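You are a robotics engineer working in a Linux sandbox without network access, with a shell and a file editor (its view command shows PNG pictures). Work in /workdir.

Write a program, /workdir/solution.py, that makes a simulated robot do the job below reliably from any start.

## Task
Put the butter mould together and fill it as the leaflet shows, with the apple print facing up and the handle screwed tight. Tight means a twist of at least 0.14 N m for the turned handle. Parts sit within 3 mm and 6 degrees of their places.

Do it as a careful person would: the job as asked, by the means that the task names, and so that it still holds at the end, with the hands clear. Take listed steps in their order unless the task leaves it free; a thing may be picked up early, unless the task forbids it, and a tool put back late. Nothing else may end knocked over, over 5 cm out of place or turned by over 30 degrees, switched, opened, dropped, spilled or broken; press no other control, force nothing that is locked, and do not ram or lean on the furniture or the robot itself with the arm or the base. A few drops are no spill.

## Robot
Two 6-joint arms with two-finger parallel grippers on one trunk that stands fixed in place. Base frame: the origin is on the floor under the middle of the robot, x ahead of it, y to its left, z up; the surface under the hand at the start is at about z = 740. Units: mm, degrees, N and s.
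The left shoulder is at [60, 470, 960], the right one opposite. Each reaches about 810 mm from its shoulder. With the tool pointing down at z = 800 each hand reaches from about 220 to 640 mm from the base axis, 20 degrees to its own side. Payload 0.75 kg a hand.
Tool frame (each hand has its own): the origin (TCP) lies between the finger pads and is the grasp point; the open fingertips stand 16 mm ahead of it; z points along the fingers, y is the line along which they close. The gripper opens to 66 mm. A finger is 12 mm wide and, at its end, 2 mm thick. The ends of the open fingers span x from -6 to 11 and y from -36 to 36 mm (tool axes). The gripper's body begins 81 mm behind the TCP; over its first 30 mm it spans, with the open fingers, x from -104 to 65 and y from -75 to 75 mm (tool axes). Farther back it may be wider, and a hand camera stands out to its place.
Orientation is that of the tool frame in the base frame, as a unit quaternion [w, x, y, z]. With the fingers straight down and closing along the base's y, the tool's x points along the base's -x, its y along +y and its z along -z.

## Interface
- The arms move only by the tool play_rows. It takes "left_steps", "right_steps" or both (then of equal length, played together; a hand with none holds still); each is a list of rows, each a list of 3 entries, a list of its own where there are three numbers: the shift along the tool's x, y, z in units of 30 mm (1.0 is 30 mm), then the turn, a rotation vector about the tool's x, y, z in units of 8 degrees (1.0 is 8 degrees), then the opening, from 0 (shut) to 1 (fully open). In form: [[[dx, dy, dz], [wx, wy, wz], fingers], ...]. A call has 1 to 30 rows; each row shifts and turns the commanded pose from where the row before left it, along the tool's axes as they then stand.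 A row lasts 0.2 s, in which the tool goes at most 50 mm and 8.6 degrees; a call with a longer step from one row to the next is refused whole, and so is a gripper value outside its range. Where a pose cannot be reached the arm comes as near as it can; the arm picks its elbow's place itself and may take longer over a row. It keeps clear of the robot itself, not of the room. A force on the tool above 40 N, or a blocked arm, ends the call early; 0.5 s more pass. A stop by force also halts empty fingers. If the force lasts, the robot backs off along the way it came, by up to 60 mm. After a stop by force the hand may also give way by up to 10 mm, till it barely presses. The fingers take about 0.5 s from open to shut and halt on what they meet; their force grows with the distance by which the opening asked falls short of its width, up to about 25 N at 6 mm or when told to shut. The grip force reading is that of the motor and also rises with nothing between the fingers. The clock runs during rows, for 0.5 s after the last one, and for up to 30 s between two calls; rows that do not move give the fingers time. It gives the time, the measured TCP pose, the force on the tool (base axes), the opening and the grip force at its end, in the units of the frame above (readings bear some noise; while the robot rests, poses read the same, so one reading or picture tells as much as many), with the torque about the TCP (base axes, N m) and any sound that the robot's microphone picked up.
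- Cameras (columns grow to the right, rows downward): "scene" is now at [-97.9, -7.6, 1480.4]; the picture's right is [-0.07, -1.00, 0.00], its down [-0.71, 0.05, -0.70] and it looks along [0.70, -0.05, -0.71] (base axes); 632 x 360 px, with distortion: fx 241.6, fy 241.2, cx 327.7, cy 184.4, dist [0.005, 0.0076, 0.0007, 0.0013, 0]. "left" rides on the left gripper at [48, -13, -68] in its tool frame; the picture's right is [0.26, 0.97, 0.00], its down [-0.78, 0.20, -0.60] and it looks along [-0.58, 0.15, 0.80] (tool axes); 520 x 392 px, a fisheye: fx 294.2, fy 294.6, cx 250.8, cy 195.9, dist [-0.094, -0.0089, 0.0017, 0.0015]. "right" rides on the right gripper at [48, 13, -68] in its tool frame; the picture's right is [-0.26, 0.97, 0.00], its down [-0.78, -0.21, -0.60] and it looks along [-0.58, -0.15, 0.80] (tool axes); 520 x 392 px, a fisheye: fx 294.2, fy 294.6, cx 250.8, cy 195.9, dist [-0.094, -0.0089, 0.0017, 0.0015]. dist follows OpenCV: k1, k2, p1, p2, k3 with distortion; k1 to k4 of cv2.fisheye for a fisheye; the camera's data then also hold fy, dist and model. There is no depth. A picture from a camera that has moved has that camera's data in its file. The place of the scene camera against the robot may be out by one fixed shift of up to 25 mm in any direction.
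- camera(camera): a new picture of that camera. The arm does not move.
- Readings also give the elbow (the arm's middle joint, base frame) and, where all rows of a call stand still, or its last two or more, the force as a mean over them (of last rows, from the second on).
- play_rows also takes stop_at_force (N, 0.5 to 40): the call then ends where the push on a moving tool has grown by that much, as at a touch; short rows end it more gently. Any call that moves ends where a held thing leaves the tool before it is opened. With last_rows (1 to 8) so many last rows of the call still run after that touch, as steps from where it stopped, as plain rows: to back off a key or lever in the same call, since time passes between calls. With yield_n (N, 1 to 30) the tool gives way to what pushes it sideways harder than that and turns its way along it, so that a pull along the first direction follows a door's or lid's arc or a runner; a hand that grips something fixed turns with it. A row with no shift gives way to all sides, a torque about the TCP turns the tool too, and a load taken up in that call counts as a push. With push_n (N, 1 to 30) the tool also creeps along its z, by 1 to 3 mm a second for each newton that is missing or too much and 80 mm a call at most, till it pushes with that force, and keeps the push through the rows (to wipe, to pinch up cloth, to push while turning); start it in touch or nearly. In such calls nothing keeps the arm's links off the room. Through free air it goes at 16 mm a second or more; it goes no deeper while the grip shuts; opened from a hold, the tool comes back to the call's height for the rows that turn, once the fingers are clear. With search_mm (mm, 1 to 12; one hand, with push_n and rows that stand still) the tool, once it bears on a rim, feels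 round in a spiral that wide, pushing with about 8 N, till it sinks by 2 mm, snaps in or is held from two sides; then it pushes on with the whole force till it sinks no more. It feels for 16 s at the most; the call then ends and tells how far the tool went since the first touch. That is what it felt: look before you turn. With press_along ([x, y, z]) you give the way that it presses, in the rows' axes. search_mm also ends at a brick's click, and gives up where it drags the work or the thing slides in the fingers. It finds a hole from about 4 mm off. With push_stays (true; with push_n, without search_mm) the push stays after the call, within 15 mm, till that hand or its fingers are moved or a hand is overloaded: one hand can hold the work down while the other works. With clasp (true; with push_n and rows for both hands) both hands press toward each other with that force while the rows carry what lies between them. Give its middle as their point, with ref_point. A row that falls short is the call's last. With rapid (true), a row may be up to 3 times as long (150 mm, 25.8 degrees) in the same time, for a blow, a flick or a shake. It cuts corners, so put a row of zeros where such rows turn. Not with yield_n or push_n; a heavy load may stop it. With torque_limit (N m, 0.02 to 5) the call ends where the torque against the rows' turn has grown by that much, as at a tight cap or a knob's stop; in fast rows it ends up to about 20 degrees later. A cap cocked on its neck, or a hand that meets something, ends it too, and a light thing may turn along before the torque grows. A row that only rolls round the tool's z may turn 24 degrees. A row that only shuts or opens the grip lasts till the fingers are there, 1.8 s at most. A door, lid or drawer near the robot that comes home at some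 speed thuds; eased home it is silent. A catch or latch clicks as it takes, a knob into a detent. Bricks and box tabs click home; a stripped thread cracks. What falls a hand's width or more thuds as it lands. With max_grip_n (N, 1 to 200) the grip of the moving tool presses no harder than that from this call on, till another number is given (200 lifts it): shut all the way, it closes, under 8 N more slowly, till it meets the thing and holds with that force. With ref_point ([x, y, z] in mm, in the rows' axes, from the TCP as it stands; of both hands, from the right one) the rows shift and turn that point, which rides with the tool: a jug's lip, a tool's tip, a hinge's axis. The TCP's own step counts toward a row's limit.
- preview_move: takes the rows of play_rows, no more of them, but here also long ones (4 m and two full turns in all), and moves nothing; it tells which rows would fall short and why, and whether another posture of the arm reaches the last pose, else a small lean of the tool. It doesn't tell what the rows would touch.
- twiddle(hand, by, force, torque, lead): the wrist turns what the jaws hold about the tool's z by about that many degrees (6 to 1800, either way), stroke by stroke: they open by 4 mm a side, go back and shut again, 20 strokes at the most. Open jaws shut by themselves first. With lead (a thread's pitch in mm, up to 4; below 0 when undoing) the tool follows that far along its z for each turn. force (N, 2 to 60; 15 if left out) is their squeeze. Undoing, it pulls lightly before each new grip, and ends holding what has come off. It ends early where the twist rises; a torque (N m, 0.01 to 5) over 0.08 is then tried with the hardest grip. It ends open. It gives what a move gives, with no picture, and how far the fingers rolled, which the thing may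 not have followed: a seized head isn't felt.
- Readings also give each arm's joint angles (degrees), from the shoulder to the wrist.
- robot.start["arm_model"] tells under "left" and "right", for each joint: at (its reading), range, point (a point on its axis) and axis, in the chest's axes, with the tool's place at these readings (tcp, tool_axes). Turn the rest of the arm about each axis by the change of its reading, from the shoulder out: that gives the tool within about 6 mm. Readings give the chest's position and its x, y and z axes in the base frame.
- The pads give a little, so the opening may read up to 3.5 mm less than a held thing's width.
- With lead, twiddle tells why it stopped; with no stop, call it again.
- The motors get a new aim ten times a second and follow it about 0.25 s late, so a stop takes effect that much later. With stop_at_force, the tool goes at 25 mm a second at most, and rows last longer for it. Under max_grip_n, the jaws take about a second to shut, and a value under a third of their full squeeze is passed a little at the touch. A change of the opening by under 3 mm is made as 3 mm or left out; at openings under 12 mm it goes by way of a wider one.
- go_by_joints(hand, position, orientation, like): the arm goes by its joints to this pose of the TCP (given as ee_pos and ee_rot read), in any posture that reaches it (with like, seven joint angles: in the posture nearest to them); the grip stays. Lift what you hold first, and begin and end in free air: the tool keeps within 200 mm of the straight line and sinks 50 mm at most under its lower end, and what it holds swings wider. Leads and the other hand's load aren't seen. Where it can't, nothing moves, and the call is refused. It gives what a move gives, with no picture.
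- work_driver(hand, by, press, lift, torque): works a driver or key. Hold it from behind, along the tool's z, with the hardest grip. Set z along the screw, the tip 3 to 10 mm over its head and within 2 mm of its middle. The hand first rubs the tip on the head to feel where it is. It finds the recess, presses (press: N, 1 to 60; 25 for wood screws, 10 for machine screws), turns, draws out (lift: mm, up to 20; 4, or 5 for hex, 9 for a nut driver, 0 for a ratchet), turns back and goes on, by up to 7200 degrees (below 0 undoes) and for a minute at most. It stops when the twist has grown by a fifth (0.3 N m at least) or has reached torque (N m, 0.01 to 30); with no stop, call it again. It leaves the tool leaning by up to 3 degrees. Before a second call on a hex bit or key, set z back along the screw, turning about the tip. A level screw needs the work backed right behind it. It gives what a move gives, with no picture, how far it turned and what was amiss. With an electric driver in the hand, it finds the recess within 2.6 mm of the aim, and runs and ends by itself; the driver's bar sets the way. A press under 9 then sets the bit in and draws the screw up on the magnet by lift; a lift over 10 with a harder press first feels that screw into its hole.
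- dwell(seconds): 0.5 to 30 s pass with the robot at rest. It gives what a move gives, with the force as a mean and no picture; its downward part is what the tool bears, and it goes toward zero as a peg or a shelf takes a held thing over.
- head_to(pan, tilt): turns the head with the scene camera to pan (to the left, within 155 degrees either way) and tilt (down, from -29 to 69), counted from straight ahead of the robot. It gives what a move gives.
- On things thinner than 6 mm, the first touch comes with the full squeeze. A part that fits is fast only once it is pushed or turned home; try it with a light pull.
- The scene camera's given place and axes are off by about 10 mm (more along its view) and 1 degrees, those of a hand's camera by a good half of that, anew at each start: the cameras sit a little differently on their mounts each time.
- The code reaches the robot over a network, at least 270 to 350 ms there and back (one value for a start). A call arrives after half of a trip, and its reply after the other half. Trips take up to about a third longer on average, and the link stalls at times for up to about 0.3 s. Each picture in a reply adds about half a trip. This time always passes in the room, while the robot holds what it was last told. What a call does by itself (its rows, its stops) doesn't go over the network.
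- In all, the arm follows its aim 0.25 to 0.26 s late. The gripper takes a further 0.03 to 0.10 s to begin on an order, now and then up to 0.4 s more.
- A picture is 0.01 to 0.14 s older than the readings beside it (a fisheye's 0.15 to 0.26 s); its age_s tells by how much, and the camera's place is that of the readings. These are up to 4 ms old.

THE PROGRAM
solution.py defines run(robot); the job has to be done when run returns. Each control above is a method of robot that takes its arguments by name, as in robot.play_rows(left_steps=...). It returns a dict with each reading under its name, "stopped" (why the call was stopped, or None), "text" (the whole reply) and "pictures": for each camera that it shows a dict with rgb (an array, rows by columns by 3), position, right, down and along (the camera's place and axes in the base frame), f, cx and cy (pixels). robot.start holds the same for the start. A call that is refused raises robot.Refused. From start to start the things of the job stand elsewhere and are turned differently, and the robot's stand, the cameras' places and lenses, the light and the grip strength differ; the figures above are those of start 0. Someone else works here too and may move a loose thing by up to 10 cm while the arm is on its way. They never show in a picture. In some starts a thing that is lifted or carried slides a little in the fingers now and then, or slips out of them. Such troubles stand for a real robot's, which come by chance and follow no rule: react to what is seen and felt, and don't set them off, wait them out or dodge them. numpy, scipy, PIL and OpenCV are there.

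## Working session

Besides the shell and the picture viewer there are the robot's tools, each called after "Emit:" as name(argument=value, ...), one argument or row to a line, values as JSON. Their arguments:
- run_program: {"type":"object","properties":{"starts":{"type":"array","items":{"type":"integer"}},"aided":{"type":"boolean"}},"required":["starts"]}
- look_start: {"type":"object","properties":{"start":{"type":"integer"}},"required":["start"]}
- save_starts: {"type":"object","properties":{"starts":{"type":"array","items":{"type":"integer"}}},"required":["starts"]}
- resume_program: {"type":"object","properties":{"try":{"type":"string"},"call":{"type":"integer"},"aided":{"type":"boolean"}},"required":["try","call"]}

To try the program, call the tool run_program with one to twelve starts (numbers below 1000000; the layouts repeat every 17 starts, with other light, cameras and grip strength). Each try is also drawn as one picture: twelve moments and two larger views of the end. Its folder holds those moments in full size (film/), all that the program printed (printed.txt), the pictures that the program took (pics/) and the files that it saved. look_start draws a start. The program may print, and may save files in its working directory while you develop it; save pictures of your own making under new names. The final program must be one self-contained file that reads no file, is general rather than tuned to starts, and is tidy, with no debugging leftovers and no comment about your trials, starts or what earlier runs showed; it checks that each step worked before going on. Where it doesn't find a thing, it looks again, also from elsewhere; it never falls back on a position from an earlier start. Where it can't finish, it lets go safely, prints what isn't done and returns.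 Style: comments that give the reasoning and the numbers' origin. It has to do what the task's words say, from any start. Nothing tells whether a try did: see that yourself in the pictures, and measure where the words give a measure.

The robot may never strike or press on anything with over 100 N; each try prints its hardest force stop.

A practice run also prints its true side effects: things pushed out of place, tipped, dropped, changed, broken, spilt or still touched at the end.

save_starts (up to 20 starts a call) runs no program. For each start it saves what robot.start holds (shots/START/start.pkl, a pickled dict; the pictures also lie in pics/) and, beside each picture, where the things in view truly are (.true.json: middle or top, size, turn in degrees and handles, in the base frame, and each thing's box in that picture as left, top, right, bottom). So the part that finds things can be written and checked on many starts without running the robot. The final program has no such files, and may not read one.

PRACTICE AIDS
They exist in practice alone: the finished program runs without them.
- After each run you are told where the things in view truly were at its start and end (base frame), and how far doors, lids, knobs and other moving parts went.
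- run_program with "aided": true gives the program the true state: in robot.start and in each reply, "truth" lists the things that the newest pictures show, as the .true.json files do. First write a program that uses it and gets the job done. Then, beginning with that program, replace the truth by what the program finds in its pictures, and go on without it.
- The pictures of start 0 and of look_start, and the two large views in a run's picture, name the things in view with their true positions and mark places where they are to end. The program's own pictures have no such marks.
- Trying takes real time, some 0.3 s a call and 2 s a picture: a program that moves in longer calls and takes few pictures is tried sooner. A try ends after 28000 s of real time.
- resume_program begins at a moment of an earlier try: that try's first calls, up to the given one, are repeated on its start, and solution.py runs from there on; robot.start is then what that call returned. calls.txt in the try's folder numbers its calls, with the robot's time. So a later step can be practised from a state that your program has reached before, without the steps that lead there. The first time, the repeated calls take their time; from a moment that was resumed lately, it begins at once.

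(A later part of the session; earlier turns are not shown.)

```bash
cd /workdir/dev && python final.py && cd .. && sed -n 1,790p solution.py | cut -c1-130 | head -c 29000
```

```text
unused def run
2355 lines; longest 120 over 130: 0
"""Puts the butter mould together in the leaflet's order, fills it and screws its handle tight.

The parts are known as solid shapes and are found by fitting their edges to the cameras' pictures. The arms
read some degrees off, so each part is steered to its seat by pictures that show it and the mould together.
What to do next is decided from what is on the table now: a part that was moved, or that slipped, is looked
for again, and one that is hard to reach is first brought nearer.
"""

import collections
import contextlib
import functools
import itertools
import re

import cv2
import numpy as np
from numpy.linalg import inv, norm
from scipy.spatial.transform import Rotation

TABLE = 740.0  # height of the work top; all lengths are in mm, all angles in degrees


class Trouble(Exception):
    """A step could not be done as planned."""


# ------------------------------------------------------------------ geometry

def pose(R=None, p=None):
    T = np.eye(4)
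    if R is not None:
        T[:3, :3] = R
    if p is not None:
        T[:3, 3] = p
    return T


def turn(x=0.0, y=0.0, z=0.0):
    """The pose turned by the rotation vector (x, y, z)."""
    return pose(cv2.Rodrigues(np.radians([x, y, z], dtype=float))[0])


def shift(x=0.0, y=0.0, z=0.0):
    return pose(None, (x, y, z))


def step(v):
    """The pose given by three shifts and a rotation vector."""
    return shift(*v[:3]) @ turn(*v[3:])


def unstep(T):
    return np.r_[T[:3, 3], Rotation.from_matrix(T[:3, :3]).as_rotvec(degrees=True)]


def apply(T, P):
    return np.asarray(P, float) @ T[:3, :3].T + T[:3, 3]


def adjoint(T):
    """Takes a small step in the axes of T to the same step in the axes that T is given in."""
    R, A = T[:3, :3], np.zeros((6, 6))
    A[:3, :3] = A[3:, 3:] = R
    A[:3, 3:] = np.radians(np.cross(T[:3, 3], R.T).T)
    return A


def unit(v):
    return v / (norm(v, axis=-1, keepdims=True) + 1e-12)


def heading(v):
    return float(np.degrees(np.arctan2(v[1], v[0])))


def wrap(angle):
    return (angle + 180.0) % 360.0 - 180.0


def flat(x, y, yaw, height=0.0):
    """The pose of a thing that stands level, so high above the table."""
    return shift(x, y, TABLE + height) @ turn(z=yaw)


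def ramp(value, low, high):
    return np.clip((value - low) / (high - low), 0.0, 1.0)


DOWN = turn(y=180)  # the tool pointing down, its camera on the side of -x

# ---------------------------------------------------------------- kinematics
# Link lengths and joint ranges are those of robot.start["arm_model"]. The left arm mirrors
# the right one in the signs of its readings only, so both use the same formulae here.

SHOULDER = {"left": np.array([60.0, 470.0, 960.0]), "right": np.array([60.0, -470.0, 960.0])}
UPPER_ARM, FOREARM, WRIST_TO_TCP, ELBOW_KINK = 305.85, 300.0, 199.73, 11.227
# Inside the ranges, and clear of the straight elbow and the straight wrist.
JOINT_LOW = np.array([-150.0, -90.0, 20.0, -120.0, 12.0, -172.0])
JOINT_HIGH = np.array([150.0, 69.5, 160.0, 120.0, 124.0, 172.0])
JOINT_MARGIN = np.array([30.0, 15.0, 35.0, 30.0, 25.0, 25.0])  # nearer to a limit than this, work gets awkward


def chain(side, q):
    """The tool's pose, and a point and the direction of each joint's axis."""
    waist = shift(*SHOULDER[side]) @ turn(z=q[0])
    elbow = waist @ turn(y=q[1] + ELBOW_KINK) @ shift(z=UPPER_ARM)
    wrist = elbow @ turn(y=q[2] - ELBOW_KINK) @ shift(z=FOREARM) @ turn(z=q[3])
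    tool = wrist @ turn(y=q[4]) @ turn(z=q[5]) @ shift(z=WRIST_TO_TCP)
    points = np.array([T[:3, 3] for T in (waist, waist, elbow, wrist, wrist, wrist)])
    axes = np.array([waist[:3, 2], waist[:3, 1], waist[:3, 1], wrist[:3, 2], wrist[:3, 1], tool[:3, 2]])
    return tool, points, axes


def solve_joints(side, T):
    """Joint angles (elbow up) for one tool pose or a stack of them; too far gives a straight elbow."""
    R = T[..., :3, :3]
    w = T[..., :3, 3] - WRIST_TO_TCP * R[..., 2] - SHOULDER[side]
    waist = np.arctan2(w[..., 1], w[..., 0])
    bend = np.arccos(np.clip(((w * w).sum(-1) - UPPER_ARM ** 2 - FOREARM ** 2) / (2 * UPPER_ARM * FOREARM), -1, 1))
    lean = (np.arctan2(np.hypot(w[..., 0], w[..., 1]), w[..., 2])
            - np.arctan2(FOREARM * np.sin(bend), UPPER_ARM + FOREARM * np.cos(bend)))
    x, y, z = np.moveaxis(R, (-2, -1), (0, 1))  # the tool's axes are turned back into the forearm's
    x, y = np.cos(waist) * x + np.sin(waist) * y, np.cos(waist) * y - np.sin(waist) * x
    x, z = np.cos(lean + bend) * x - np.sin(lean + bend) * z, np.cos(lean + bend) * z + np.sin(lean + bend) * x
    wrist = np.arctan2(y[2], x[2]), np.arccos(np.clip(z[2], -1, 1)), np.arctan2(z[1], -z[0])
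    return np.degrees(np.stack([waist, lean, bend, *wrist], -1)) + [0, -ELBOW_KINK, ELBOW_KINK, 0, 0, 0]


def joint_room(q):
    """How far the tightest joint is from its limit, in margins; below zero the pose is out of reach."""
    return (np.minimum(q - JOINT_LOW, JOINT_HIGH - q) / JOINT_MARGIN).min(-1)


# -------------------------------------------------------------------- shapes

class Shape:
    """A solid made of boxes (x0, x1, y0, y1, z0, z1) and turned pieces (x, y, [(z, radius), ...]).

    It keeps points along its edges, each with its piece of the edge (a vector) and the normals of the two
    faces that meet there. Rings (x, y, z, radius) are circles that show on a top face.
    chamfer(x, y, z) gives the size of the chamfer on the outer edge at that place. inner is how much
    an edge within the outline counts against the outline itself: little where the edges are rounded.
    """

    def __init__(self, colour, boxes=(), turned=(), rings=(), chamfer=lambda x, y, z: 0.0, inner=0.5):
        self.colour, self.inner = colour, inner
        self.boxes = np.array([[b[0::2], b[1::2]] for b in boxes], float).reshape(-1, 2, 3)
        self.turned = [(np.array([x, y], float), np.array(profile, float)) for x, y, profile in turned]
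        blocks = [[[*(c - p[:, 1].max()), p[0, 0]], [*(c + p[:, 1].max()), p[-1, 0]]] for c, p in self.turned]
        self.blocks = np.concatenate([self.boxes, np.reshape(blocks, (-1, 2, 3))])
        self.low, self.high = self.blocks[:, 0].min(0), self.blocks[:, 1].max(0)
        self.middle, self.radius = (self.low + self.high) / 2, norm(self.high - self.low) / 2
        edges = [e for box in self.boxes for e in self._box_edges(box, chamfer)]
        for centre, profile in self.turned:
            line = np.vstack([[profile[0, 0], 0], profile, [profile[-1, 0], 0]])
            normals = unit(np.diff(line, axis=0)[:, ::-1] * [-1, 1])
            edges += [self._ring(*centre, z, r, a, b) for (z, r), a, b in zip(profile, normals, normals[1:])]
        edges += [self._ring(*ring, (1, 0), (1, 0)) for ring in rings]
        self.edge = np.concatenate([np.full(len(e[0]), i) for i, e in enumerate(edges)])
        self.points, self.along, self.face_a, self.face_b, self.convex = map(np.concatenate, zip(*edges))
        self.skin = self._skin()

    def _box_edges(self, box, chamfer):
        signs = np.array([(1, 1), (1, -1), (-1, 1), (-1, -1)])
        for axis, i, j in itertools.product(range(3), (0, 1), (0, 1)):
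            d, u, v = np.roll(np.eye(3), -axis, axis=0)
            length = (box[1] - box[0]) @ d - 2
            # Short edges fix a board's place along its length, so their points lie closer.
            n = max(int(length / 3.7) + 1, min(int(length / 1.1), 8))
            P = np.outer(box[0] @ d + 1 + length * (np.arange(n) + 0.5) / n, d) + box[i] * u + box[j] * v
            # Of the four quarters round a real edge, one (convex) or three (concave) are solid.
            solid = np.stack([self._in_boxes(P + 0.2 * (s * u + t * v)) for s, t in signs], 1)
            P, solid = P[solid.sum(1) % 2 == 1], solid[solid.sum(1) % 2 == 1]
            convex = solid.sum(1) == 1
            out = np.where(convex[:, None], -signs[solid.argmax(1)], signs[solid.argmin(1)])
            a, b, d = out[:, :1] * u, out[:, 1:] * v, np.tile(d * length / n, (len(P), 1))
            size = (chamfer(*P.T) * convex)[:, None]
            cut, slant = size[:, 0] > 0, unit(a + b)
            yield P - size * b, d, a, np.where(cut[:, None], slant, b), convex
            yield [column[cut] for column in (P - size * a, d, slant, b, convex)]

    @staticmethod
    def _ring(x, y, z, radius, normal_a, normal_b):
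        n = 24 if radius > 8 else 12
        angle = np.arange(n) * 2 * np.pi / n
        out, up = np.c_[np.cos(angle), np.sin(angle), np.zeros(n)], np.array([0.0, 0.0, 1.0])
        a, b = (rise * up + outward * out for rise, outward in (normal_a, normal_b))
        return [x, y, z] + radius * out, np.cross(up, out) * radius * 2 * np.pi / n, a, b, np.ones(n, bool)

    def _in_boxes(self, P):
        return ((P[:, None] > self.boxes[:, 0]) & (P[:, None] < self.boxes[:, 1])).all(2).any(1)

    def _skin(self):
        """Points spread through the solid, a little under its surface, for colour and clearance tests."""
        grids = [np.stack(np.meshgrid(*(np.linspace(a + 2, b - 2, int((b - a) / 12) + 2) for a, b in box.T)), -1)
                 for box in self.boxes]
        for centre, profile in self.turned:
            for z in np.linspace(profile[0, 0] + 2, profile[-1, 0] - 2, 5):
                grids.append(self._ring(*centre, z, np.interp(z, *profile.T) - 2, (0, 1), (0, 1))[0])
        return np.vstack([g.reshape(-1, 3) for g in grids])

    def outline(self, eye):
        """Edge points that face the eye: place, piece of edge, outward direction (on the silhouette), edge number."""
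        view = eye - self.points
        sees_a, sees_b = (self.face_a * view).sum(1) > 0, (self.face_b * view).sum(1) > 0
        out = unit(np.cross(self.along, view))
        out *= (np.sign((out * (self.face_a + self.face_b)).sum(1)) * (sees_a != sees_b))[:, None]
        keep = np.where(self.convex, sees_a | sees_b, sees_a & sees_b) & ((sees_a != sees_b) | (self.inner > 0))
        parts = [(self.points[keep], self.along[keep], out[keep], self.edge[keep])]
        for centre, profile in self.turned:
            for (z0, r0), (z1, r1) in zip(profile, profile[1:]):
                slope, t = (r1 - r0) / (z1 - z0), np.array([[0.2], [0.5], [0.8]])
                grazing = (r0 + slope * (eye[2] - z0)) / norm(eye[:2] - centre)
                for sign in (1, -1) if abs(grazing) < 1 else ():
                    angle = np.radians(heading(eye[:2] - centre)) + sign * np.arccos(grazing)
                    u = np.array([np.cos(angle), np.sin(angle)])
                    parts.append((np.c_[centre + (r0 + (r1 - r0) * t) * u, z0 + (z1 - z0) * t],
                                  np.tile(np.r_[slope * u, 1] * (z1 - z0) / 3, (3, 1)),
                                  np.tile(unit(np.r_[u, -slope]), (3, 1)), np.full(3, self.edge[-1] + len(parts))))
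        return [np.concatenate(column) for column in zip(*parts)]

    def hides(self, eye, P):
        """Which of the points lie behind the solid, seen from the eye."""
        far = norm(P - eye, axis=1)
        ray = (P - eye) / far[:, None] + 1e-9
        thin = 0.2  # lets the solid's own silhouette through
        a, b = ((corner - eye) / ray[:, None] for corner in (self.blocks[:, 0] + thin, self.blocks[:, 1] - thin))
        enter, leave = np.minimum(a, b).max(2), np.minimum(np.maximum(a, b).min(2), far[:, None] - 2.5)
        hit = (enter < leave) & (leave > 0)
        for k, (centre, profile) in enumerate(self.turned, len(self.boxes)):
            i = np.nonzero(hit[:, k])[0]
            Q = eye + ray[i] * np.linspace(enter[i, k], leave[i, k], 16)[..., None]
            inside = norm(Q[..., :2] - centre, axis=-1) < np.interp(Q[..., 2], *profile.T) - 0.3
            hit[i, k] = inside.any(0)
        return hit.any(1)

    def distance(self, P):
        """Distance of each point from the solid, below zero inside it."""
        d = np.maximum(self.blocks[:, 0] - P[..., None, :], P[..., None, :] - self.blocks[:, 1])
        return (norm(np.maximum(d, 0), axis=-1) + np.minimum(d.max(-1), 0)).min(-1)


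def both(*boxes, axis):
    """The boxes and their mirror images along x (axis 0) or y (axis 1)."""
    i = 2 * axis
    return [c for b in boxes for c in (b, (*b[:i], -b[i + 1], -b[i], *b[i + 2:]))]


def rack(length, width, slot, gap):
    """A plate with two slots, each between two rails."""
    rails = [(-length, length, y - 3, y + 3, 8, 18.7) for y in (slot - gap - 3, slot + gap + 3)]
    return Shape("grey", [(-length, length, -width, width, 0, 8)] + both(*rails, axis=1))


# Sizes measured in close pictures. Each origin is the middle of the part's foot; the bottom
# edges are eased, so they show 1 mm above it. A side's grooves face its +y.
SHAPES = {
    "base": Shape("wood", [(-108, 108, -61.7, 61.7, 1, 13.7), (-89.3, 89.3, -29.1, 29.1, 13.7, 23.3)]
                  + both((-89.3, 89.3, 42.5, 61.7, 13.7, 23.3), axis=1)
                  + both((89.3, 108, -61.7, 61.7, 13.7, 23.3), axis=0),
                  [(x, 0, [(23.3, 3.8), (31.7, 3.8), (33, 2.5)]) for x in (-39.1, 39.1)],
                  chamfer=lambda x, y, z: 0.8 * (abs(x) < 100) * (abs(y) < 50) * (z > 23)),
    "print": Shape("wood", [(-50.1, 50.1, -28.6, 28.6, 1, 12.3)], rings=[(x, 0, 12.3, 5.0) for x in (-39, 39)]),
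    "side": Shape("wood", [(-51.25, 51.25, -6, 6, 1, 76)]
                  + both((51.25, 62.5, -6, 2.05, 1, 76), (62.5, 68.7, -6, 6, 1, 76), (68.7, 80, -6, 6, 1, 69.1),
                         (80, 88.2, -6, 6, 1, 76), axis=0),
                  chamfer=lambda x, y, z: 1.1 * (z > 75.5)
                  * np.where(abs(x) < 51.3, y > 2.1, (abs(y) < 5.6) * (abs(abs(x) - 74) < 8))),
    "end": Shape("wood", [(-5, 5, -33, 33, 1, 65.5)], chamfer=lambda x, y, z: 0.7 * (z > 65)),
    "clamp": Shape("wood", [(-5, 5, -52.2, 52.2, 18.2, 36.4)] + both((-5, 5, 42.6, 52.2, 1, 18.2), axis=1),
                   chamfer=lambda x, y, z: 1.5 * (z > 36)),
    "butter": Shape("butter", [(-48.9, 48.9, -26.75, 26.75, 0, 44)], chamfer=lambda x, y, z: 1.6, inner=0),
    "held butter": Shape("butter", [(-49, 49, -26.2, 26.2, 0, 44)], chamfer=lambda x, y, z: 1.6, inner=0),  # it gives
    "press": Shape("wood", [(-50.3, 50.3, -28.3, 28.3, 1, 15.5)], [(0, 0, [(15.5, 3.8), (29.2, 3.8), (30, 3)])]),
    "handle": Shape("wood", turned=[(0, 0, [(0, 12.8), (4, 12.8), (10, 9.9), (14.7, 9.9),
                                            (22.4, 16.7), (36.9, 16.7), (42, 10.1)])], inner=0.1),
    "slate": Shape("grey", [(-65, 65, -42, 42, 0, 7)]),
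    "long rack": rack(70, 44, 28.2, 7.3),
    "short rack": rack(30, 41, 26.3, 6.3),
}


class Fingers:
    """The two fingers at one opening, as the hand's own camera sees them (measured in its pictures)."""

    colour, inner = "dark", 0.0
    middle, radius = np.zeros(3), 40.0
    # Corners of one finger: x, distance outward from the pad's face, z.
    TIP = [(-1.3, -0.1, 16.0), (8.3, 0.0, 16.2), (8.3, 1.9, 16.4), (-1.3, 1.9, 16.0)]
    WAIST = [(-17.5, 4.2, -30.0), (15.0, 4.2, -30.0), (17.8, 21.5, -30.0), (-17.5, 21.5, -30.0)]
    ROOT = [(-32.0, 8.0, -72.0), (24.0, 8.0, -72.0), (26.0, 40.0, -72.0), (-32.0, 40.0, -72.0)]

    def __init__(self, width):
        self.width = width
        self.corners = [(np.array([self.TIP, self.WAIST, self.ROOT]) + [0, width / 2, 0]) * [1, s, 1] for s in (1, -1)]
        self.skin = np.vstack([np.linspace(tip.mean(0), waist.mean(0), 12)[1:] for tip, waist, _ in self.corners])

    def outline(self, eye):
        parts = []
        for tip, waist, _ in self.corners:
            for a, b, n in ((tip[0], waist[0], 16), (tip[0], tip[1], 3), (tip[2], (tip[2] + 2 * waist[2]) / 3, 16)):
                P = np.linspace(a, b, n + 3)[2:-1]
                out = unit(np.cross(b - a, eye - P))
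                out *= np.sign((out * (P - (tip.mean(0) + waist.mean(0)) / 2)).sum(1))[:, None]
                parts.append((P, np.tile((b - a) / n, (n, 1)), out, np.full(n, len(parts))))
        return [np.concatenate(column) for column in zip(*parts)]

    def hulls(self):
        """Points along the edges of each finger's two convex pieces."""
        return [np.linspace(c[i], c[i + 1], 6).reshape(-1, 3) for c in self.corners for i in (0, 1)]


# ------------------------------------------------------------------ pictures

def white_balance(rgb):
    """Gains that take a camera's colour cast out: they give the table, the bluest thing in view, its usual colour."""
    pixels = cv2.GaussianBlur(np.asarray(rgb, np.float32), (0, 0), 1.5).reshape(-1, 3) + 1
    pixels = pixels[(pixels.sum(1) > 0.4 * np.percentile(pixels.sum(1), 75)) & (pixels.max(1) < 250)]
    redness = pixels[:, 0] / pixels[:, 2]
    table = pixels[redness < 1.1 * np.percentile(redness, 5)]
    return np.float32([0.87, 1.0, 1.07] / np.median(table / table[:, 1:2], 0))


class Picture:
    """One camera picture with its lens model and the colour maps that the search works on."""

    def __init__(self, data, gains, arm=None):
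        self.arm, self.joints = arm, arm and arm.q.copy()
        self.focal, self.centre = np.array([data["f"], data["fy"]]), np.array([data["cx"], data["cy"]])
        self.lens, self.fisheye = data["dist"], data["model"] == "fisheye"
        rgb = cv2.GaussianBlur(np.asarray(data["rgb"], np.float32) * gains, (0, 0), 0.6)
        r, g, b = cv2.split(rgb)
        self.size, bright = np.array(r.shape[::-1]), np.maximum(np.maximum(r, g), b)
        self.blocked = bright < 6  # the black corners of a fisheye; the robot is added later
        # Warmth is counted from the blue table's own, which varies with the light: then slate
        # shows 0.12, the racks 0.19, wood and butter over 0.28. Green tells butter from wood.
        warmth, green = (r - b) / (r + b + 20), (g - b) / np.maximum(r - b, 10)
        blue = warmth[warmth < -0.04]
        warmth = warmth - (np.median(blue) if blue.size > 0.03 * r.size else -0.11)
        table, warm, yellow = 1 - ramp(warmth, 0.03, 0.08), ramp(warmth, 0.17, 0.3), ramp(green, 0.57, 0.68)
        maps = {"wood": warm * (1 - yellow), "butter": warm * yellow, "table": table,
                "grey": (1 - table) * (1 - ramp(warmth, 0.22, 0.34)),
                "dark": (1 - warm) * (1 - ramp(bright / np.percentile(bright, 75), 0.4, 0.65)),
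                "shade": np.log((r + g + b) / 3 + 12) * 3, "rgb": rgb}
        self.maps = {name: np.float16(image) for name, image in maps.items()}  # a survey keeps some twenty pictures

    def project(self, P):
        """Pixels of points given in the camera's axes (OpenCV's two lens models)."""
        k, xy = self.lens, P[..., :2]
        if self.fisheye:
            r = np.hypot(P[..., 0], P[..., 1]) + 1e-9
            angle = np.minimum(np.arctan2(r, P[..., 2]), 1.4)
            xy = xy * (angle * np.polyval([*k[3::-1], 1], angle ** 2) / r)[..., None]
        else:
            xy = xy / np.maximum(P[..., 2:], 1.0)
            r = np.minimum((xy * xy).sum(-1, keepdims=True), 9.0)
            xy = xy * (1 + r * (k[0] + r * k[1]) + 2 * (xy @ [k[3], k[2]])[..., None]) + r * [k[3], k[2]]
        return xy * self.focal + self.centre

    def sample(self, image, uv):
        """The image's values at pixels of shape (..., n, 2); zero outside it."""
        grid = uv.reshape(-1, uv.shape[-2], 2).astype(np.float32)
        values = cv2.remap(np.asarray(image, np.float32), grid, None, cv2.INTER_LINEAR)
        return values.reshape(uv.shape[:-1] + image.shape[2:])

    def clear(self, uv):
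        """Which pixels lie well inside the picture and are not covered by the robot."""
        i = np.clip(uv, 0, self.size - 1).astype(int)
        return ((uv > 5) & (uv < self.size - 6)).all(-1) & ~self.blocked[i[..., 1], i[..., 0]]

    def slope(self, name, blur):
        """Gradient of a colour map, scaled so that a full step gives 1 at any blur."""
        gy, gx = np.gradient(cv2.GaussianBlur(self.maps[name].astype(np.float32), (0, 0), blur))
        return np.dstack([gx, gy]) * np.float32(2.5 * np.hypot(blur, 0.8))

    def steepness(self, name, blur, uv, normal):
        """How steeply a colour map rises along the normals at the pixels."""
        return (self.sample(self.slope(name, blur), uv) * normal).sum(-1)

    def find_edges(self, uv, normal, spread):
        """How far along each normal the likeliest edge lies, in pixels, and how sure it is (0 to 1)."""
        k = np.arange(-int(2.5 * spread) - 2.5, int(2.5 * spread) + 2.6, 0.5)
        lines = uv[:, None] + k[:, None] * normal[:, None]
        along = (normal[:, ::-1] * [1, -1])[:, None]
        colours = self.sample(self.maps["rgb"], np.array([lines + j * along for j in (-1.5, -0.5, 0.5, 1.5)])).mean(0)
        change = norm(colours[:, 3:] - colours[:, :-3], axis=2)
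        contrast = change / (norm(colours[:, 3:] + colours[:, :-3], axis=2) / 2 + 30)
        before, here, after = change[:, :-2], change[:, 1:-1], change[:, 2:]
        contrast, k = contrast[:, 1:-1], k[2:-3] + 0.25
        sure = (here >= before) & (here > after) & (contrast > 0.025)  # 2.5 % is above the grain
        sure = sure * contrast ** 2 / (contrast ** 2 + 0.06 ** 2)
        best = np.arange(len(uv)), (sure * np.exp(-0.5 * (k / spread) ** 2)).argmax(1)
        vertex = 0.25 * (before - after)[best] / np.minimum((before - 2 * here + after)[best], -1e-6)
        return k[best[1]] + np.clip(vertex, -0.25, 0.25), sure[best]


class Sighting:
    """The edges of a shape that a picture should show when the shape has pose T in the camera's axes."""

    def __init__(self, picture, shape, T, others=()):
        self.picture, self.shape = picture, shape
        columns = shape.outline(inv(T)[:3, 3])
        P = apply(T, np.vstack([columns[0], shape.skin]))
        seen = picture.clear(picture.project(P)) & (P[:, 2] > 0.35 * norm(P, axis=1))
        n = len(columns[0])
        for other, U in others:
            i = np.nonzero(seen[:n] if other is shape and U is T else seen)[0]
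            seen[i] = ~other.hides(inv(U)[:3, 3], apply(inv(U), P[i]))
        self.points, self.along, self.out, self.edge = (c[seen[:n]] for c in columns)
        # Points less than 4 pixels apart tell the same.
        start, end = (picture.project(apply(T, P)) for P in (self.points, self.points + self.along))
        self.weight = np.where(self.out.any(1), 1.0, shape.inner) * np.minimum(norm(end - start, axis=1) / 4, 1)
        self.skin, self.in_view = shape.skin[seen[n:]], seen[n:].mean()

    def linearise(self, T):
        """Pixels and normals of the edge points, and how the pixels move with a small step of T."""
        P, R, project = apply(T, self.points), T[:3, :3], self.picture.project
        uv = project(P)
        move = np.stack([(project(P + 0.01 * R[:, i]) - uv) / 0.01 for i in range(3)], -1)
        normal = unit(np.einsum("nij,nj->ni", move, self.along))[:, ::-1] * [1, -1]
        normal *= np.where(np.einsum("ni,nij,nj->n", normal, move, self.out) < 0, -1, 1)[:, None]
        return uv, normal, np.concatenate([move, np.radians(np.cross(self.points[:, None], move))], -1)

    def search(self, T, cov, random, by_colour):
        """The step from T, drawn from its covariance, that lays the edges best on the picture's.

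        Against the table the part's colour leads it best; wood on wood shows in shade only.
        """
        picture, colour = self.picture, self.shape.colour
        values, vectors = np.linalg.eigh(cov)
        root, x = vectors * np.sqrt(np.maximum(values, 0)), np.zeros(6)
        pick = np.argsort(random.random(len(self.points)) / self.weight)[:160]
        rim = self.out[pick].any(1)
        _, normal, J = (c[pick] for c in self.linearise(T))
        spread = np.sqrt(((J @ root) ** 2).sum((1, 2)).mean())
        draws = random.normal(size=(int(np.clip(150 * spread, 300, 2500)) * (1 if by_colour else 2), 6)) * 1.2
        for blur in [b for b in ((8, 4, 2) if by_colour else (2,)) if b < 0.6 * spread] + [2, 1, 1, 1]:
            steps = draws @ root.T
            R = Rotation.from_rotvec(steps[:, 3:], degrees=True).as_matrix()
            uv = picture.project(apply(T, self.points[pick] @ R.transpose(0, 2, 1) + steps[:, None, :3]))
            # Across the silhouette the part's colour has to end; inner edges only change in shade.
            score = np.clip(-picture.steepness(colour, blur, uv, normal), -0.3, 0.8) * rim * by_colour
            if blur <= 2:
                score = score + 0.6 * np.tanh(2 * np.abs(picture.steepness("shade", blur, uv, normal)))
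            cost = 0.004 * (draws ** 2).sum(1) - np.average(score, 1, np.sqrt(self.weight[pick]))
            elite = draws[np.argsort(cost)[:20]]
            x = root @ elite[0]
            scatter = (random.normal(size=(280, 20)) @ (elite - elite.mean(0))) / 7
            draws = np.vstack([elite, elite[random.integers(10, size=280)] + scatter
                               + random.normal(size=(280, 6)) * 0.3 * blur / max(spread, 1)])
        return x

    def refine(self, T, cov, x):
        """Gauss-Newton from step x. Gives the step, the picture's information on it and the share of edges found."""
        for spread in (2.0, 1.4, 1.0, 1.0):
            uv, normal, J = self.linearise(T @ step(x))
            J = np.einsum("ni,nij->nj", normal, J)
            offset, sure = self.picture.find_edges(uv, normal, spread)
            if self.shape.colour == "butter":
                # Its rounded edges shade off within the outline; the outline is where the yellow ends.
                outside = uv + (offset + 3)[None, :, None] * normal
                sure *= 1 - self.picture.sample(self.picture.maps["butter"], outside)[0]
            offset = offset + J @ x
            for _ in range(3):
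                miss = offset - J @ x
                weight = sure / (1 + (miss / (0.6 * spread)) ** 2) ** 2 * self.weight
                # An edge's points share its error (0.3 pixel), so a long edge counts little more than a short one.
                weight /= 0.3 ** 2 * (2 + 0.5 * np.bincount(self.edge, weight)[self.edge])
                information, pull = J.T @ (J * weight[:, None]), J.T @ (weight * offset)
                x = cov @ np.linalg.solve(np.eye(6) + information @ cov, pull)
        found = np.minimum(2 * sure, 1) * (np.abs(offset - J @ x) < 1.1)
        share = np.average(found, weights=self.weight)
        return x, information, pull, share * ramp(self.colour_share(T @ step(x)), 0.2, 0.7)

    def colour_share(self, T):
        """The share of the part's surface that shows its colour."""
        uv = self.picture.project(apply(T, self.skin))
        return self.picture.sample(self.picture.maps[self.shape.colour], uv[None]).mean() if len(uv) else 1.0


# ----------------------------------------------------------------- estimator
# The arms read several degrees off, and the fits leave about a millimetre of play. So one Kalman
# filter carries everything that is uncertain: each arm's joint offsets, each camera's mount and
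# each part's pose, as a tree of frames. Every picture corrects all of them together.

class Frame:
    """A pose relative to a parent frame (None: the room), with six uncertain numbers."""

    def __init__(self, world, parent, local, sigma):
        self.world, self.parent, self.local = world, parent, local
        self.slot = slice(len(world.cov), len(world.cov) + 6)
        world.frames.append(self)
        world.cov = np.pad(world.cov, (0, 6))
        world.cov[self.slot, self.slot] = np.diag(np.square(sigma))

    def pose(self):
        return self.local if self.parent is None else self.parent.pose() @ self.local

    def own_motion(self):
        return adjoint(self.pose())

    def motion(self):
        """How this frame moves in the room with each of the filter's numbers."""
        G = np.zeros((6, len(self.world.cov))) if self.parent is None else self.parent.motion()
        G[:, self.slot] = self.own_motion()
        return G

    def relative(self, other):
        """How this frame moves against another (None: the room), in its own axes."""
        return adjoint(inv(self.pose())) @ (self.motion() - (0 if other is None else other.motion()))

    def correct(self, x):
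        self.local = self.local @ step(x)

    def loosen(self, sigma, keep=1.0, axes=None):
        """Adds uncertainty along the given axes (a pose in the room); keep is the share of the old error that stays."""
        A = np.eye(6) if axes is None else adjoint(inv(self.pose()) @ axes)
        F, cov = A @ np.diag(np.ones(6) * keep) @ inv(A), self.world.cov
        cov[self.slot] = F @ cov[self.slot]
        cov[:, self.slot] = cov[:, self.slot] @ F.T
        cov[self.slot, self.slot] += A @ np.diag(np.square(sigma)) @ A.T

    def set_pose(self, T):
        self.local = T if self.parent is None else inv(self.parent.pose()) @ T

    def attach(self, parent):
        """From now on this frame moves with another one."""
        T, F = self.pose(), np.eye(len(self.world.cov))
        F[self.slot] = self.relative(parent)
        self.world.cov = F @ self.world.
```

Emit:
run_program(
  starts=[156,157,158,159,160,161,162,163,164,165,166],
  aided=false,
)

```text
start 156: the program ran to its end; ended at 2037 s after 625 calls; force stops 0; side effects: none; picture: runs/048_start156/film.png
truly, at the start (base frame, mm): mould base middle [370.0, 253.0, 756.0], turned 21.0 degrees; apple print board middle [551.0, 85.0, 746.0], turned 37.0 degrees; grooved side middle [554.0, 326.0, 786.0], turned -89.0 degrees; end board middle [535.0, -19.0, 781.0], turned -11.0 degrees; mould clamp middle [526.0, -262.0, 759.0], turned 173.0 degrees; grooved side middle [610.0, 327.0, 786.0], turned 91.0 degrees; end board middle [586.0, -29.0, 781.0], turned -11.0 degrees; mould clamp middle [605.0, -275.0, 759.0], turned -13.0 degrees; butter block middle [455.0, -332.0, 762.0], turned 89.0 degrees; pressing board middle [483.0, 482.0, 755.0], turned 104.0 degrees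; turned handle middle [608.0, -121.0, 757.0], turned 170.0 degrees; butter slate middle [445.0, -170.0, 743.0], turned -90.0 degrees; short rack middle [560.0, -24.0, 750.0], turned -101.0 degrees; long rack middle [582.0, 327.0, 750.0], turned -89.0 degrees
truly, at the end (base frame, mm): mould base middle [329.0, 5.0, 756.0], turned 166.0 degrees; grooved side middle [320.0, -30.0, 792.0], turned -15.0 degrees; end board middle [275.0, 20.0, 797.0], turned -15.0 degrees; mould clamp middle [401.0, -15.0, 824.0], turned 165.0 degrees; grooved side middle [338.0, 39.0, 792.0], turned 165.0 degrees; end board middle [385.0, -9.0, 797.0], turned -15.0 degrees; mould clamp middle [258.0, 23.0, 824.0], turned -15.0 degrees; pressing board middle [329.0, 4.0, 835.0], turned -17.0 degrees; turned handle middle [329.0, 4.0, 857.0], turned -1.0 degrees
The mould is put together and filled, and its handle is tight.

start 157: the program ran to its end; ended at 1595 s after 487 calls; force stops 0; side effects: none; picture: runs/048_start157/film.png
truly, at the start (base frame, mm): mould base middle [374.0, 115.0, 756.0], turned 38.0 degrees; apple print board middle [436.0, 331.0, 746.0], turned 19.0 degrees; grooved side middle [559.0, 313.0, 786.0], turned -107.0 degrees; end board middle [569.0, -162.0, 781.0], turned -9.0 degrees; mould clamp middle [604.0, -282.0, 759.0], turned -179.0 degrees; grooved side middle [613.0, 297.0, 786.0], turned 73.0 degrees; end board middle [620.0, -170.0, 781.0], turned -9.0 degrees; mould clamp middle [570.0, 24.0, 759.0], turned 131.0 degrees; butter block middle [249.0, -219.0, 762.0], turned 20.0 degrees; pressing board middle [439.0, 455.0, 755.0], turned 47.0 degrees; turned handle middle [734.0, -342.0, 757.0], turned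 97.0 degrees; butter slate middle [445.0, -170.0, 743.0], turned -90.0 degrees; short rack middle [595.0, -166.0, 750.0], turned -99.0 degrees; long rack middle [586.0, 305.0, 750.0], turned -107.0 degrees
truly, at the end (base frame, mm): mould base middle [324.0, 4.0, 756.0], turned 0.0 degrees; grooved side middle [324.0, -32.0, 792.0], turned -1.0 degrees; end board middle [267.0, 5.0, 797.0], turned 179.0 degrees; mould clamp middle [250.0, 6.0, 824.0], turned 179.0 degrees; grooved side middle [325.0, 40.0, 792.0], turned 179.0 degrees; end board middle [381.0, 3.0, 797.0], turned -1.0 degrees; mould clamp middle [398.0, 3.0, 824.0], turned 179.0 degrees; pressing board middle [325.0, 4.0, 835.0], turned 177.0 degrees; turned handle middle [325.0, 4.0, 857.0], turned -49.0 degrees
The mould is put together and filled, and its handle is tight.

start 158: the program ran to its end; ended at 1736 s after 522 calls; force stops 0; side effects: none; picture: runs/048_start158/film.png
truly, at the start (base frame, mm): mould base middle [434.0, 88.0, 756.0], turned 129.0 degrees; apple print board middle [656.0, 431.0, 746.0], turned 88.0 degrees; grooved side middle [533.0, 359.0, 786.0], turned -95.0 degrees; end board middle [541.0, -102.0, 781.0], turned -7.0 degrees; mould clamp middle [725.0, -332.0, 759.0], turned -173.0 degrees; grooved side middle [589.0, 354.0, 786.0], turned 85.0 degrees; end board middle [592.0, -108.0, 781.0], turned -7.0 degrees; mould clamp middle [587.0, -230.0, 759.0], turned 153.0 degrees; butter block middle [440.0, -175.0, 769.0], turned -142.0 degrees; pressing board middle [305.0, 395.0, 755.0], turned -15.0 degrees; turned handle middle [457.0, -315.0, 757.0], turned 68.0 degrees; butter slate middle [452.0, -131.0, 743.0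], turned -79.0 degrees; short rack middle [566.0, -105.0, 750.0], turned -97.0 degrees
truly, at the end (base frame, mm): mould base middle [312.0, -35.0, 756.0], turned 103.0 degrees; grooved side middle [346.0, -27.0, 792.0], turned 103.0 degrees; end board middle [324.0, -91.0, 797.0], turned 102.0 degrees; mould clamp middle [294.0, 38.0, 824.0], turned -77.0 degrees; grooved side middle [276.0, -42.0, 792.0], turned -77.0 degrees; end board middle [299.0, 21.0, 797.0], turned -77.0 degrees; mould clamp middle [328.0, -107.0, 824.0], turned 103.0 degrees; pressing board middle [311.0, -36.0, 835.0], turned 101.0 degrees; turned handle middle [311.0, -36.0, 857.0], turned -74.0 degrees
The mould is put together and filled, and its handle is tight.

start 159: the program ran to its end; ended at 1785 s after 553 calls; force stops 0; side effects: none; picture: runs/048_start159/film.png
truly, at the start (base frame, mm): mould base middle [460.0, -33.0, 756.0], turned 32.0 degrees; apple print board middle [253.0, 92.0, 746.0], turned 127.0 degrees; grooved side middle [592.0, 199.0, 786.0], turned -95.0 degrees; end board middle [549.0, -265.0, 781.0], turned 7.0 degrees; mould clamp middle [657.0, -200.0, 759.0], turned -178.0 degrees; grooved side middle [648.0, 194.0, 786.0], turned 85.0 degrees; end board middle [600.0, -259.0, 781.0], turned 7.0 degrees; mould clamp middle [284.0, -337.0, 759.0], turned 25.0 degrees; butter block middle [363.0, -214.0, 767.0], turned 161.0 degrees; pressing board middle [297.0, 314.0, 755.0], turned 173.0 degrees; turned handle middle [606.0, -398.0, 757.0], turned 176.0 degrees; butter slate middle [437.0, -258.0, 743.0], turned -81.0 degrees; short rack middle [574.0, -262.0, 750.0], turned -83.0 degrees
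truly, at the end (base frame, mm): mould base middle [389.0, -40.0, 756.0], turned 135.0 degrees; apple print board middle [389.0, -40.0, 770.0], turned -45.0 degrees; grooved side middle [364.0, -65.0, 792.0], turned -45.0 degrees; end board middle [349.0, 0.0, 797.0], turned 134.0 degrees; mould clamp middle [337.0, 12.0, 824.0], turned 135.0 degrees; grooved side middle [415.0, -15.0, 792.0], turned 135.0 degrees; end board middle [430.0, -80.0, 797.0], turned -45.0 degrees; mould clamp middle [442.0, -93.0, 824.0], turned 135.0 degrees; butter block middle [389.0, -39.0, 798.0], turned -44.0 degrees; pressing board middle [388.0, -39.0, 835.0], turned -47.0 degrees; turned handle middle [388.0, -39.0, 857.0], turned -34.0 degrees
The mould is put together and filled, and its handle is tight.

start 160: the program ran to its end; ended at 1610 s after 491 calls; force stops 0; side effects: none; picture: runs/048_start160/film.png
truly, at the start (base frame, mm): mould base middle [457.0, 144.0, 756.0], turned -99.0 degrees; apple print board middle [321.0, 310.0, 746.0], turned -86.0 degrees; grooved side middle [573.0, 309.0, 786.0], turned -90.0 degrees; end board middle [563.0, -101.0, 781.0], turned 7.0 degrees; mould clamp middle [603.0, 51.0, 759.0], turned -168.0 degrees; grooved side middle [629.0, 309.0, 786.0], turned 90.0 degrees; end board middle [614.0, -95.0, 781.0], turned 7.0 degrees; mould clamp middle [711.0, -225.0, 759.0], turned -119.0 degrees; butter block middle [434.0, -209.0, 762.0], turned -80.0 degrees; pressing board middle [728.0, 398.0, 755.0], turned 18.0 degrees; turned handle middle [450.0, -316.0, 757.0], turned 92.0 degrees; butter slate middle [445.0, -70.0, 743.0], turned -90.0 degrees; long rack middle [601.0, 309.0, 750.0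], turned -90.0 degrees; short rack middle [588.0, -98.0, 750.0], turned -83.0 degrees
truly, at the end (base frame, mm): mould base middle [300.0, -42.0, 756.0], turned -106.0 degrees; grooved side middle [265.0, -31.0, 792.0], turned -107.0 degrees; end board middle [317.0, 13.0, 797.0], turned -108.0 degrees; mould clamp middle [278.0, -112.0, 824.0], turned -107.0 degrees; grooved side middle [334.0, -52.0, 792.0], turned 73.0 degrees; end board middle [283.0, -96.0, 797.0], turned -108.0 degrees; mould clamp middle [321.0, 30.0, 824.0], turned 73.0 degrees; pressing board middle [299.0, -42.0, 835.0], turned -109.0 degrees; turned handle middle [299.0, -42.0, 857.0], turned -103.0 degrees
The mould is put together and filled, and its handle is tight.

start 161: the program ran to its end; ended at 1635 s after 489 calls; force stops 0; side effects: none; picture: runs/048_start161/film.png
truly, at the start (base frame, mm): mould base middle [530.0, 20.0, 756.0], turned 6.0 degrees; apple print board middle [522.0, 208.0, 746.0], turned -15.0 degrees; grooved side middle [582.0, 352.0, 786.0], turned -86.0 degrees; end board middle [545.0, -143.0, 781.0], turned -26.0 degrees; mould clamp middle [655.0, -282.0, 759.0], turned 58.0 degrees; grooved side middle [638.0, 356.0, 786.0], turned 94.0 degrees; end board middle [592.0, -166.0, 781.0], turned -26.0 degrees; mould clamp middle [438.0, -339.0, 759.0], turned 124.0 degrees; butter block middle [308.0, 39.0, 762.0], turned 122.0 degrees; pressing board middle [272.0, 292.0, 755.0], turned -131.0 degrees; turned handle middle [474.0, -415.0, 757.0], turned 61.0 degrees; butter slate middle [445.0, -170.0, 743.0], turned -90.0 degrees; short rack middle [568.0, -155.0, 750.0], turned -116.0 degrees
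truly, at the end (base frame, mm): mould base middle [320.0, -2.0, 756.0], turned 0.0 degrees; grooved side middle [321.0, -38.0, 792.0], turned 0.0 degrees; end board middle [264.0, -2.0, 797.0], turned 180.0 degrees; mould clamp middle [395.0, -3.0, 824.0], turned 180.0 degrees; grooved side middle [321.0, 34.0, 792.0], turned 180.0 degrees; end board middle [378.0, -2.0, 797.0], turned 0.0 degrees; mould clamp middle [247.0, -2.0, 824.0], turned 180.0 degrees; pressing board middle [320.0, -3.0, 835.0], turned -2.0 degrees; turned handle middle [320.0, -3.0, 857.0], turned -177.0 degrees
The mould is put together and filled, and its handle is tight.

start 162: the program ran to its end; ended at 1825 s after 533 calls; force stops 0; side effects: none; picture: runs/048_start162/film.png
truly, at the start (base frame, mm): mould base middle [552.0, 60.0, 756.0], turned -87.0 degrees; apple print board middle [287.0, 219.0, 746.0], turned -94.0 degrees; grooved side middle [502.0, 346.0, 786.0], turned -123.0 degrees; end board middle [610.0, -139.0, 781.0], turned -11.0 degrees; mould clamp middle [395.0, -377.0, 759.0], turned -128.0 degrees; grooved side middle [549.0, 315.0, 786.0], turned 57.0 degrees; end board middle [661.0, -148.0, 781.0], turned -11.0 degrees; mould clamp middle [742.0, -282.0, 759.0], turned -42.0 degrees; butter block middle [409.0, 129.0, 762.0], turned -58.0 degrees; pressing board middle [287.0, 436.0, 755.0], turned 30.0 degrees; turned handle middle [548.0, -133.0, 757.0], turned -123.0 degrees; long rack middle [525.0, 331.0, 750.0], turned -123.0 degrees
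truly, at the end (base frame, mm): mould base middle [296.0, -35.0, 756.0], turned -86.0 degrees; grooved side middle [260.0, -38.0, 792.0], turned -86.0 degrees; end board middle [292.0, 21.0, 797.0], turned -86.0 degrees; mould clamp middle [291.0, 38.0, 824.0], turned -86.0 degrees; grooved side middle [331.0, -33.0, 792.0], turned 94.0 degrees; end board middle [300.0, -93.0, 797.0], turned -86.0 degrees; mould clamp middle [301.0, -110.0, 824.0], turned -86.0 degrees; pressing board middle [296.0, -36.0, 835.0], turned 92.0 degrees; turned handle middle [296.0, -36.0, 857.0], turned 81.0 degrees
The mould is put together and filled, and its handle is tight.

start 163: the program ran to its end; ended at 1701 s after 527 calls; force stops 0; side effects: none; picture: runs/048_start163/film.png
truly, at the start (base frame, mm): mould base middle [541.0, 56.0, 756.0], turned 86.0 degrees; apple print board middle [365.0, 60.0, 746.0], turned -70.0 degrees; grooved side middle [524.0, 318.0, 786.0], turned -89.0 degrees; end board middle [622.0, -138.0, 781.0], turned -3.0 degrees; mould clamp middle [447.0, -394.0, 759.0], turned -60.0 degrees; grooved side middle [580.0, 318.0, 786.0], turned 91.0 degrees; end board middle [674.0, -140.0, 781.0], turned -3.0 degrees; mould clamp middle [421.0, -290.0, 759.0], turned -122.0 degrees; butter block middle [410.0, -121.0, 768.0], turned 158.0 degrees; pressing board middle [385.0, 284.0, 755.0], turned 67.0 degrees; turned handle middle [545.0, -294.0, 757.0], turned -112.0 degrees; butter slate middle [450.0, -150.0, 743.0], turned -110.0 degrees; short rack middle [648.0, -139.0, 750.0], turned -93.0 degrees; long rack middle [552.0, 318.0, 750.0], turned -89.0 degrees
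truly, at the end (base frame, mm): mould base middle [328.0, 11.0, 756.0], turned -165.0 degrees; grooved side middle [336.0, -24.0, 792.0], turned 14.0 degrees; end board middle [273.0, -4.0, 797.0], turned 14.0 degrees; mould clamp middle [256.0, -7.0, 824.0], turned 14.0 degrees; grooved side middle [319.0, 46.0, 792.0], turned -166.0 degrees; end board middle [383.0, 26.0, 797.0], turned 14.0 degrees; mould clamp middle [400.0, 30.0, 824.0], turned 14.0 degrees; pressing board middle [328.0, 11.0, 835.0], turned -168.0 degrees; turned handle middle [328.0, 11.0, 857.0], turned -149.0 degrees
The mould is put together and filled, and its handle is tight.

start 164: the program ran to its end; ended at 2488 s after 805 calls; force stops 0; side effects: none; picture: runs/048_start164/film.png
truly, at the start (base frame, mm): mould base middle [449.0, 53.0, 756.0], turned -178.0 degrees; apple print board middle [451.0, 317.0, 746.0], turned 7.0 degrees; grooved side middle [564.0, 354.0, 786.0], turned -105.0 degrees; end board middle [567.0, -200.0, 781.0], turned 3.0 degrees; mould clamp middle [663.0, -327.0, 759.0], turned 95.0 degrees; grooved side middle [618.0, 340.0, 786.0], turned 75.0 degrees; end board middle [619.0, -197.0, 781.0], turned 3.0 degrees; mould clamp middle [566.0, -398.0, 759.0], turned -49.0 degrees; butter block middle [318.0, -191.0, 762.0], turned -145.0 degrees; pressing board middle [461.0, 495.0, 755.0], turned 108.0 degrees; turned handle middle [449.0, -62.0, 757.0], turned 72.0 degrees; long rack middle [591.0, 347.0, 750.0], turned -105.0 degrees; butter slate middle [445.0, -170.0, 743.0], turned -90.0 degrees
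truly, at the end (base frame, mm): mould base middle [303.0, 1.0, 756.0], turned 105.0 degrees; grooved side middle [338.0, 10.0, 792.0], turned 105.0 degrees; end board middle [319.0, -54.0, 797.0], turned -75.0 degrees; mould clamp middle [284.0, 72.0, 823.0], turned 105.0 degrees; grooved side middle [269.0, -8.0, 792.0], turned -75.0 degrees; end board middle [290.0, 55.0, 797.0], turned -75.0 degrees; mould clamp middle [324.0, -70.0, 823.0], turned 105.0 degrees; butter block middle [303.0, 1.0, 798.0], turned 105.0 degrees; pressing board middle [417.0, 89.0, 754.0], turned -40.0 degrees; turned handle middle [449.0, -62.0, 757.0], turned 72.0 degrees
Stopped: the press is out of reach. Not done: the press is not in place; the handle is not in place; the handle is not tight.

start 165: the program ran to its end; ended at 1890 s after 574 calls; force stops 0; side effects: none; picture: runs/048_start165/film.png
truly, at the start (base frame, mm): mould base middle [487.0, 41.0, 756.0], turned -92.0 degrees; apple print board middle [339.0, 181.0, 746.0], turned 78.0 degrees; grooved side middle [570.0, 269.0, 786.0], turned -57.0 degrees; end board middle [630.0, -121.0, 781.0], turned -12.0 degrees; mould clamp middle [386.0, -363.0, 759.0], turned 138.0 degrees; grooved side middle [617.0, 299.0, 786.0], turned 123.0 degrees; end board middle [681.0, -132.0, 781.0], turned -12.0 degrees; mould clamp middle [633.0, 48.0, 759.0], turned -72.0 degrees; butter block middle [311.0, 13.0, 762.0], turned -157.0 degrees; pressing board middle [423.0, 414.0, 755.0], turned 84.0 degrees; turned handle middle [576.0, -290.0, 757.0], turned 105.0 degrees; butter slate middle [445.0, -170.0, 743.0], turned -90.0 degrees; short rack middle [655.0, -127.0, 750.0], turned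 -102.0 degrees
truly, at the end (base frame, mm): mould base middle [326.0, 1.0, 756.0], turned 1.0 degrees; grooved side middle [326.0, -35.0, 792.0], turned 1.0 degrees; end board middle [268.0, 0.0, 797.0], turned 0.0 degrees; mould clamp middle [400.0, 1.0, 824.0], turned 1.0 degrees; grooved side middle [325.0, 37.0, 792.0], turned -179.0 degrees; end board middle [382.0, 1.0, 797.0], turned 1.0 degrees; mould clamp middle [252.0, -1.0, 824.0], turned -179.0 degrees; pressing board middle [324.0, 0.0, 835.0], turned 179.0 degrees; turned handle middle [324.0, 0.0, 857.0], turned -174.0 degrees
The mould is put together and filled, and its handle is tight.

start 166: the program ran to its end; ended at 1835 s after 546 calls; force stops 1, the hardest at 40 N; side effects: none; picture: runs/048_start166/film.png
truly, at the start (base frame, mm): mould base middle [568.0, 59.0, 756.0], turned -6.0 degrees; apple print board middle [356.0, 81.0, 746.0], turned -175.0 degrees; grooved side middle [507.0, 331.0, 786.0], turned -94.0 degrees; end board middle [556.0, -173.0, 781.0], turned 24.0 degrees; mould clamp middle [419.0, -312.0, 759.0], turned 78.0 degrees; grooved side middle [562.0, 327.0, 786.0], turned 86.0 degrees; end board middle [604.0, -152.0, 781.0], turned 24.0 degrees; mould clamp middle [600.0, -285.0, 759.0], turned 19.0 degrees; butter block middle [281.0, -69.0, 762.0], turned -110.0 degrees; pressing board middle [402.0, 342.0, 755.0], turned 74.0 degrees; turned handle middle [520.0, -305.0, 757.0], turned -138.0 degrees; butter slate middle [445.0, -170.0, 743.0], turned -90.0 degrees; long rack middle [535.0, 329.0, 750.0], turned -94.0 degrees; short rack middle [580.0, -163.0, 750.0], turned -66.0 degrees
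truly, at the end (base frame, mm): mould base middle [342.0, -4.0, 756.0], turned -44.0 degrees; grooved side middle [368.0, 21.0, 792.0], turned 135.0 degrees; end board middle [303.0, 36.0, 797.0], turned 135.0 degrees; mould clamp middle [291.0, 48.0, 824.0], turned 135.0 degrees; grooved side middle [318.0, -30.0, 792.0], turned -45.0 degrees; end board middle [384.0, -45.0, 797.0], turned -45.0 degrees; mould clamp middle [396.0, -57.0, 824.0], turned 135.0 degrees; butter block middle [343.0, -4.0, 798.0], turned -44.0 degrees; pressing board middle [343.0, -4.0, 835.0], turned -47.0 degrees; turned handle middle [343.0, -4.0, 857.0], turned -58.0 degrees
The mould is put together and filled, and its handle is tight.
```

```bash
cd /workdir && ls runs/048_start164 | head -20 && cat runs/048_start164/printed.txt | tail -20 && wc -l runs/048_start164/calls.txt && cat dev/n.sh dev/b.sh dev/fc.py dev/replay.py
```

```text
calls.txt
film
film.png
pics
printed.txt
solution.py
Stopped: the press is out of reach. Not done: the press is not in place; the handle is not in place; the handle is not tight.
805 runs/048_start164/calls.txt
# notes of a run between two call numbers, without the routine lines
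awk -v a=$2 -v b=$3 '{n=substr($1,2)+0} n>=a && n<=b' /workdir/runs/$1*/notes.txt | grep -vE "${4:- (hold|mould) }" | cut -c1-${5:-120}
cd /workdir && python dev/build.py dev/rec.py dev/note.py dev/x_4.py && python -m py_compile solution.py
"replay with the new code from a checkpoint: fc.py RUN ck stop"
from ov import *
from_ck(sys.argv[1],int(sys.argv[2]),int(sys.argv[3]),None,False,False)
"replay a logged run through the current solution.py: replay(run, hook)"
import sys;sys.path.insert(0,'/workdir/dev')
import dbg
from dbg import *
class Done(BaseException): pass
class Fake:
    class Refused(Exception): pass
    def __init__(s,L,stop): s.L=L;s.start=L[0][2];s.i=1;s.last=s.start;s.stop=stop
    def __getattr__(s,name):
        def g(**kw):
            if s.i>=len(s.L) or s.i>=s.stop: raise Done()
            if name=='camera':
                while s.L[s.i][0]!='camera': s.i+=1;print('skipped',s.i)
            elif s.L[s.i][0]=='camera': print('extra',s.i);return s.last
            r=s.L[s.i][2];s.i+=1
            if 'left_ee_pos' in r: s.last=r
            return r
        return g
def replay(run,stop=10**9,patch=None,quiet=0,own=False):
    src=open(glob.glob(f'/workdir/runs/{run}*')[0]+'/solution.py' if own else '/workdir/solution.py').read()
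    G={};exec(compile(src,'solution.py','exec'),G);F=Fake(load(run),stop)
    G['Recorder'].dump=lambda s:None
    n0=G['note'];G['note']=lambda *a:n0(*a) if F.i>quiet else None
    W0=G['World'].__init__
    def init(s): W0(s);G['WORLD']=s
    G['World'].__init__=init
    P0=G['Picture'].__init__;G['PICS']={}
    def pinit(s,*a,**k): P0(s,*a,**k);s.index=F.i;G['PICS']={**dict(list(G['PICS'].items())[-3:]),F.i:s}
    G['Picture'].__init__=pinit
    G['F']=F
    if patch: patch(G)
    try: G['run'](F)
    except Done: pass
    except G['Trouble'] as e: print('Trouble',e)
    return G
def trace(G,lo,hi,z=1.5):
    "print details of matches and draw overlays for pictures lo..hi"
    S=G['Sighting'];r0=S.refine;ims=G['IMS']=[]
    def refine(s,T,cov,x):
        r=r0(s,T,cov,x)
        if lo<=s.picture.index<=hi:
            kind=[k for k,v in G['SHAPES'].items() if v is s.shape]
            print('   ',s.picture.index,kind,'n',len(s.points),'view %.2f'%s.in_view,'x0',x,'x',r[0],'share %.2f col %.2f'%(r[3],s.colour_share(T@step(r[0]))))
        return r
    S.refine=refine
    o0=G['World'].observe
    def observe(s,p,*a,**k):
        r=o0(s,p,*a,**k)
        if lo<=p.index<=hi:
            im=overlay(s,p,z);cv2.putText(im,str(p.index),(5,20),0,.6,(0,255,255),2);ims.append(im)
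        return r
    G['World'].observe=observe
if __name__=='__main__':
    lo,hi=int(sys.argv[2]),int(sys.argv[3]);z=float(sys.argv[4]) if len(sys.argv)>4 else 1.5
    G=replay(sys.argv[1],hi+1,lambda G:trace(G,lo,hi,z),lo,own='own' in sys.argv)
    if G['IMS']: montage(G['IMS'],min(len(G['IMS']),2 if z>1.2 else 3))
```

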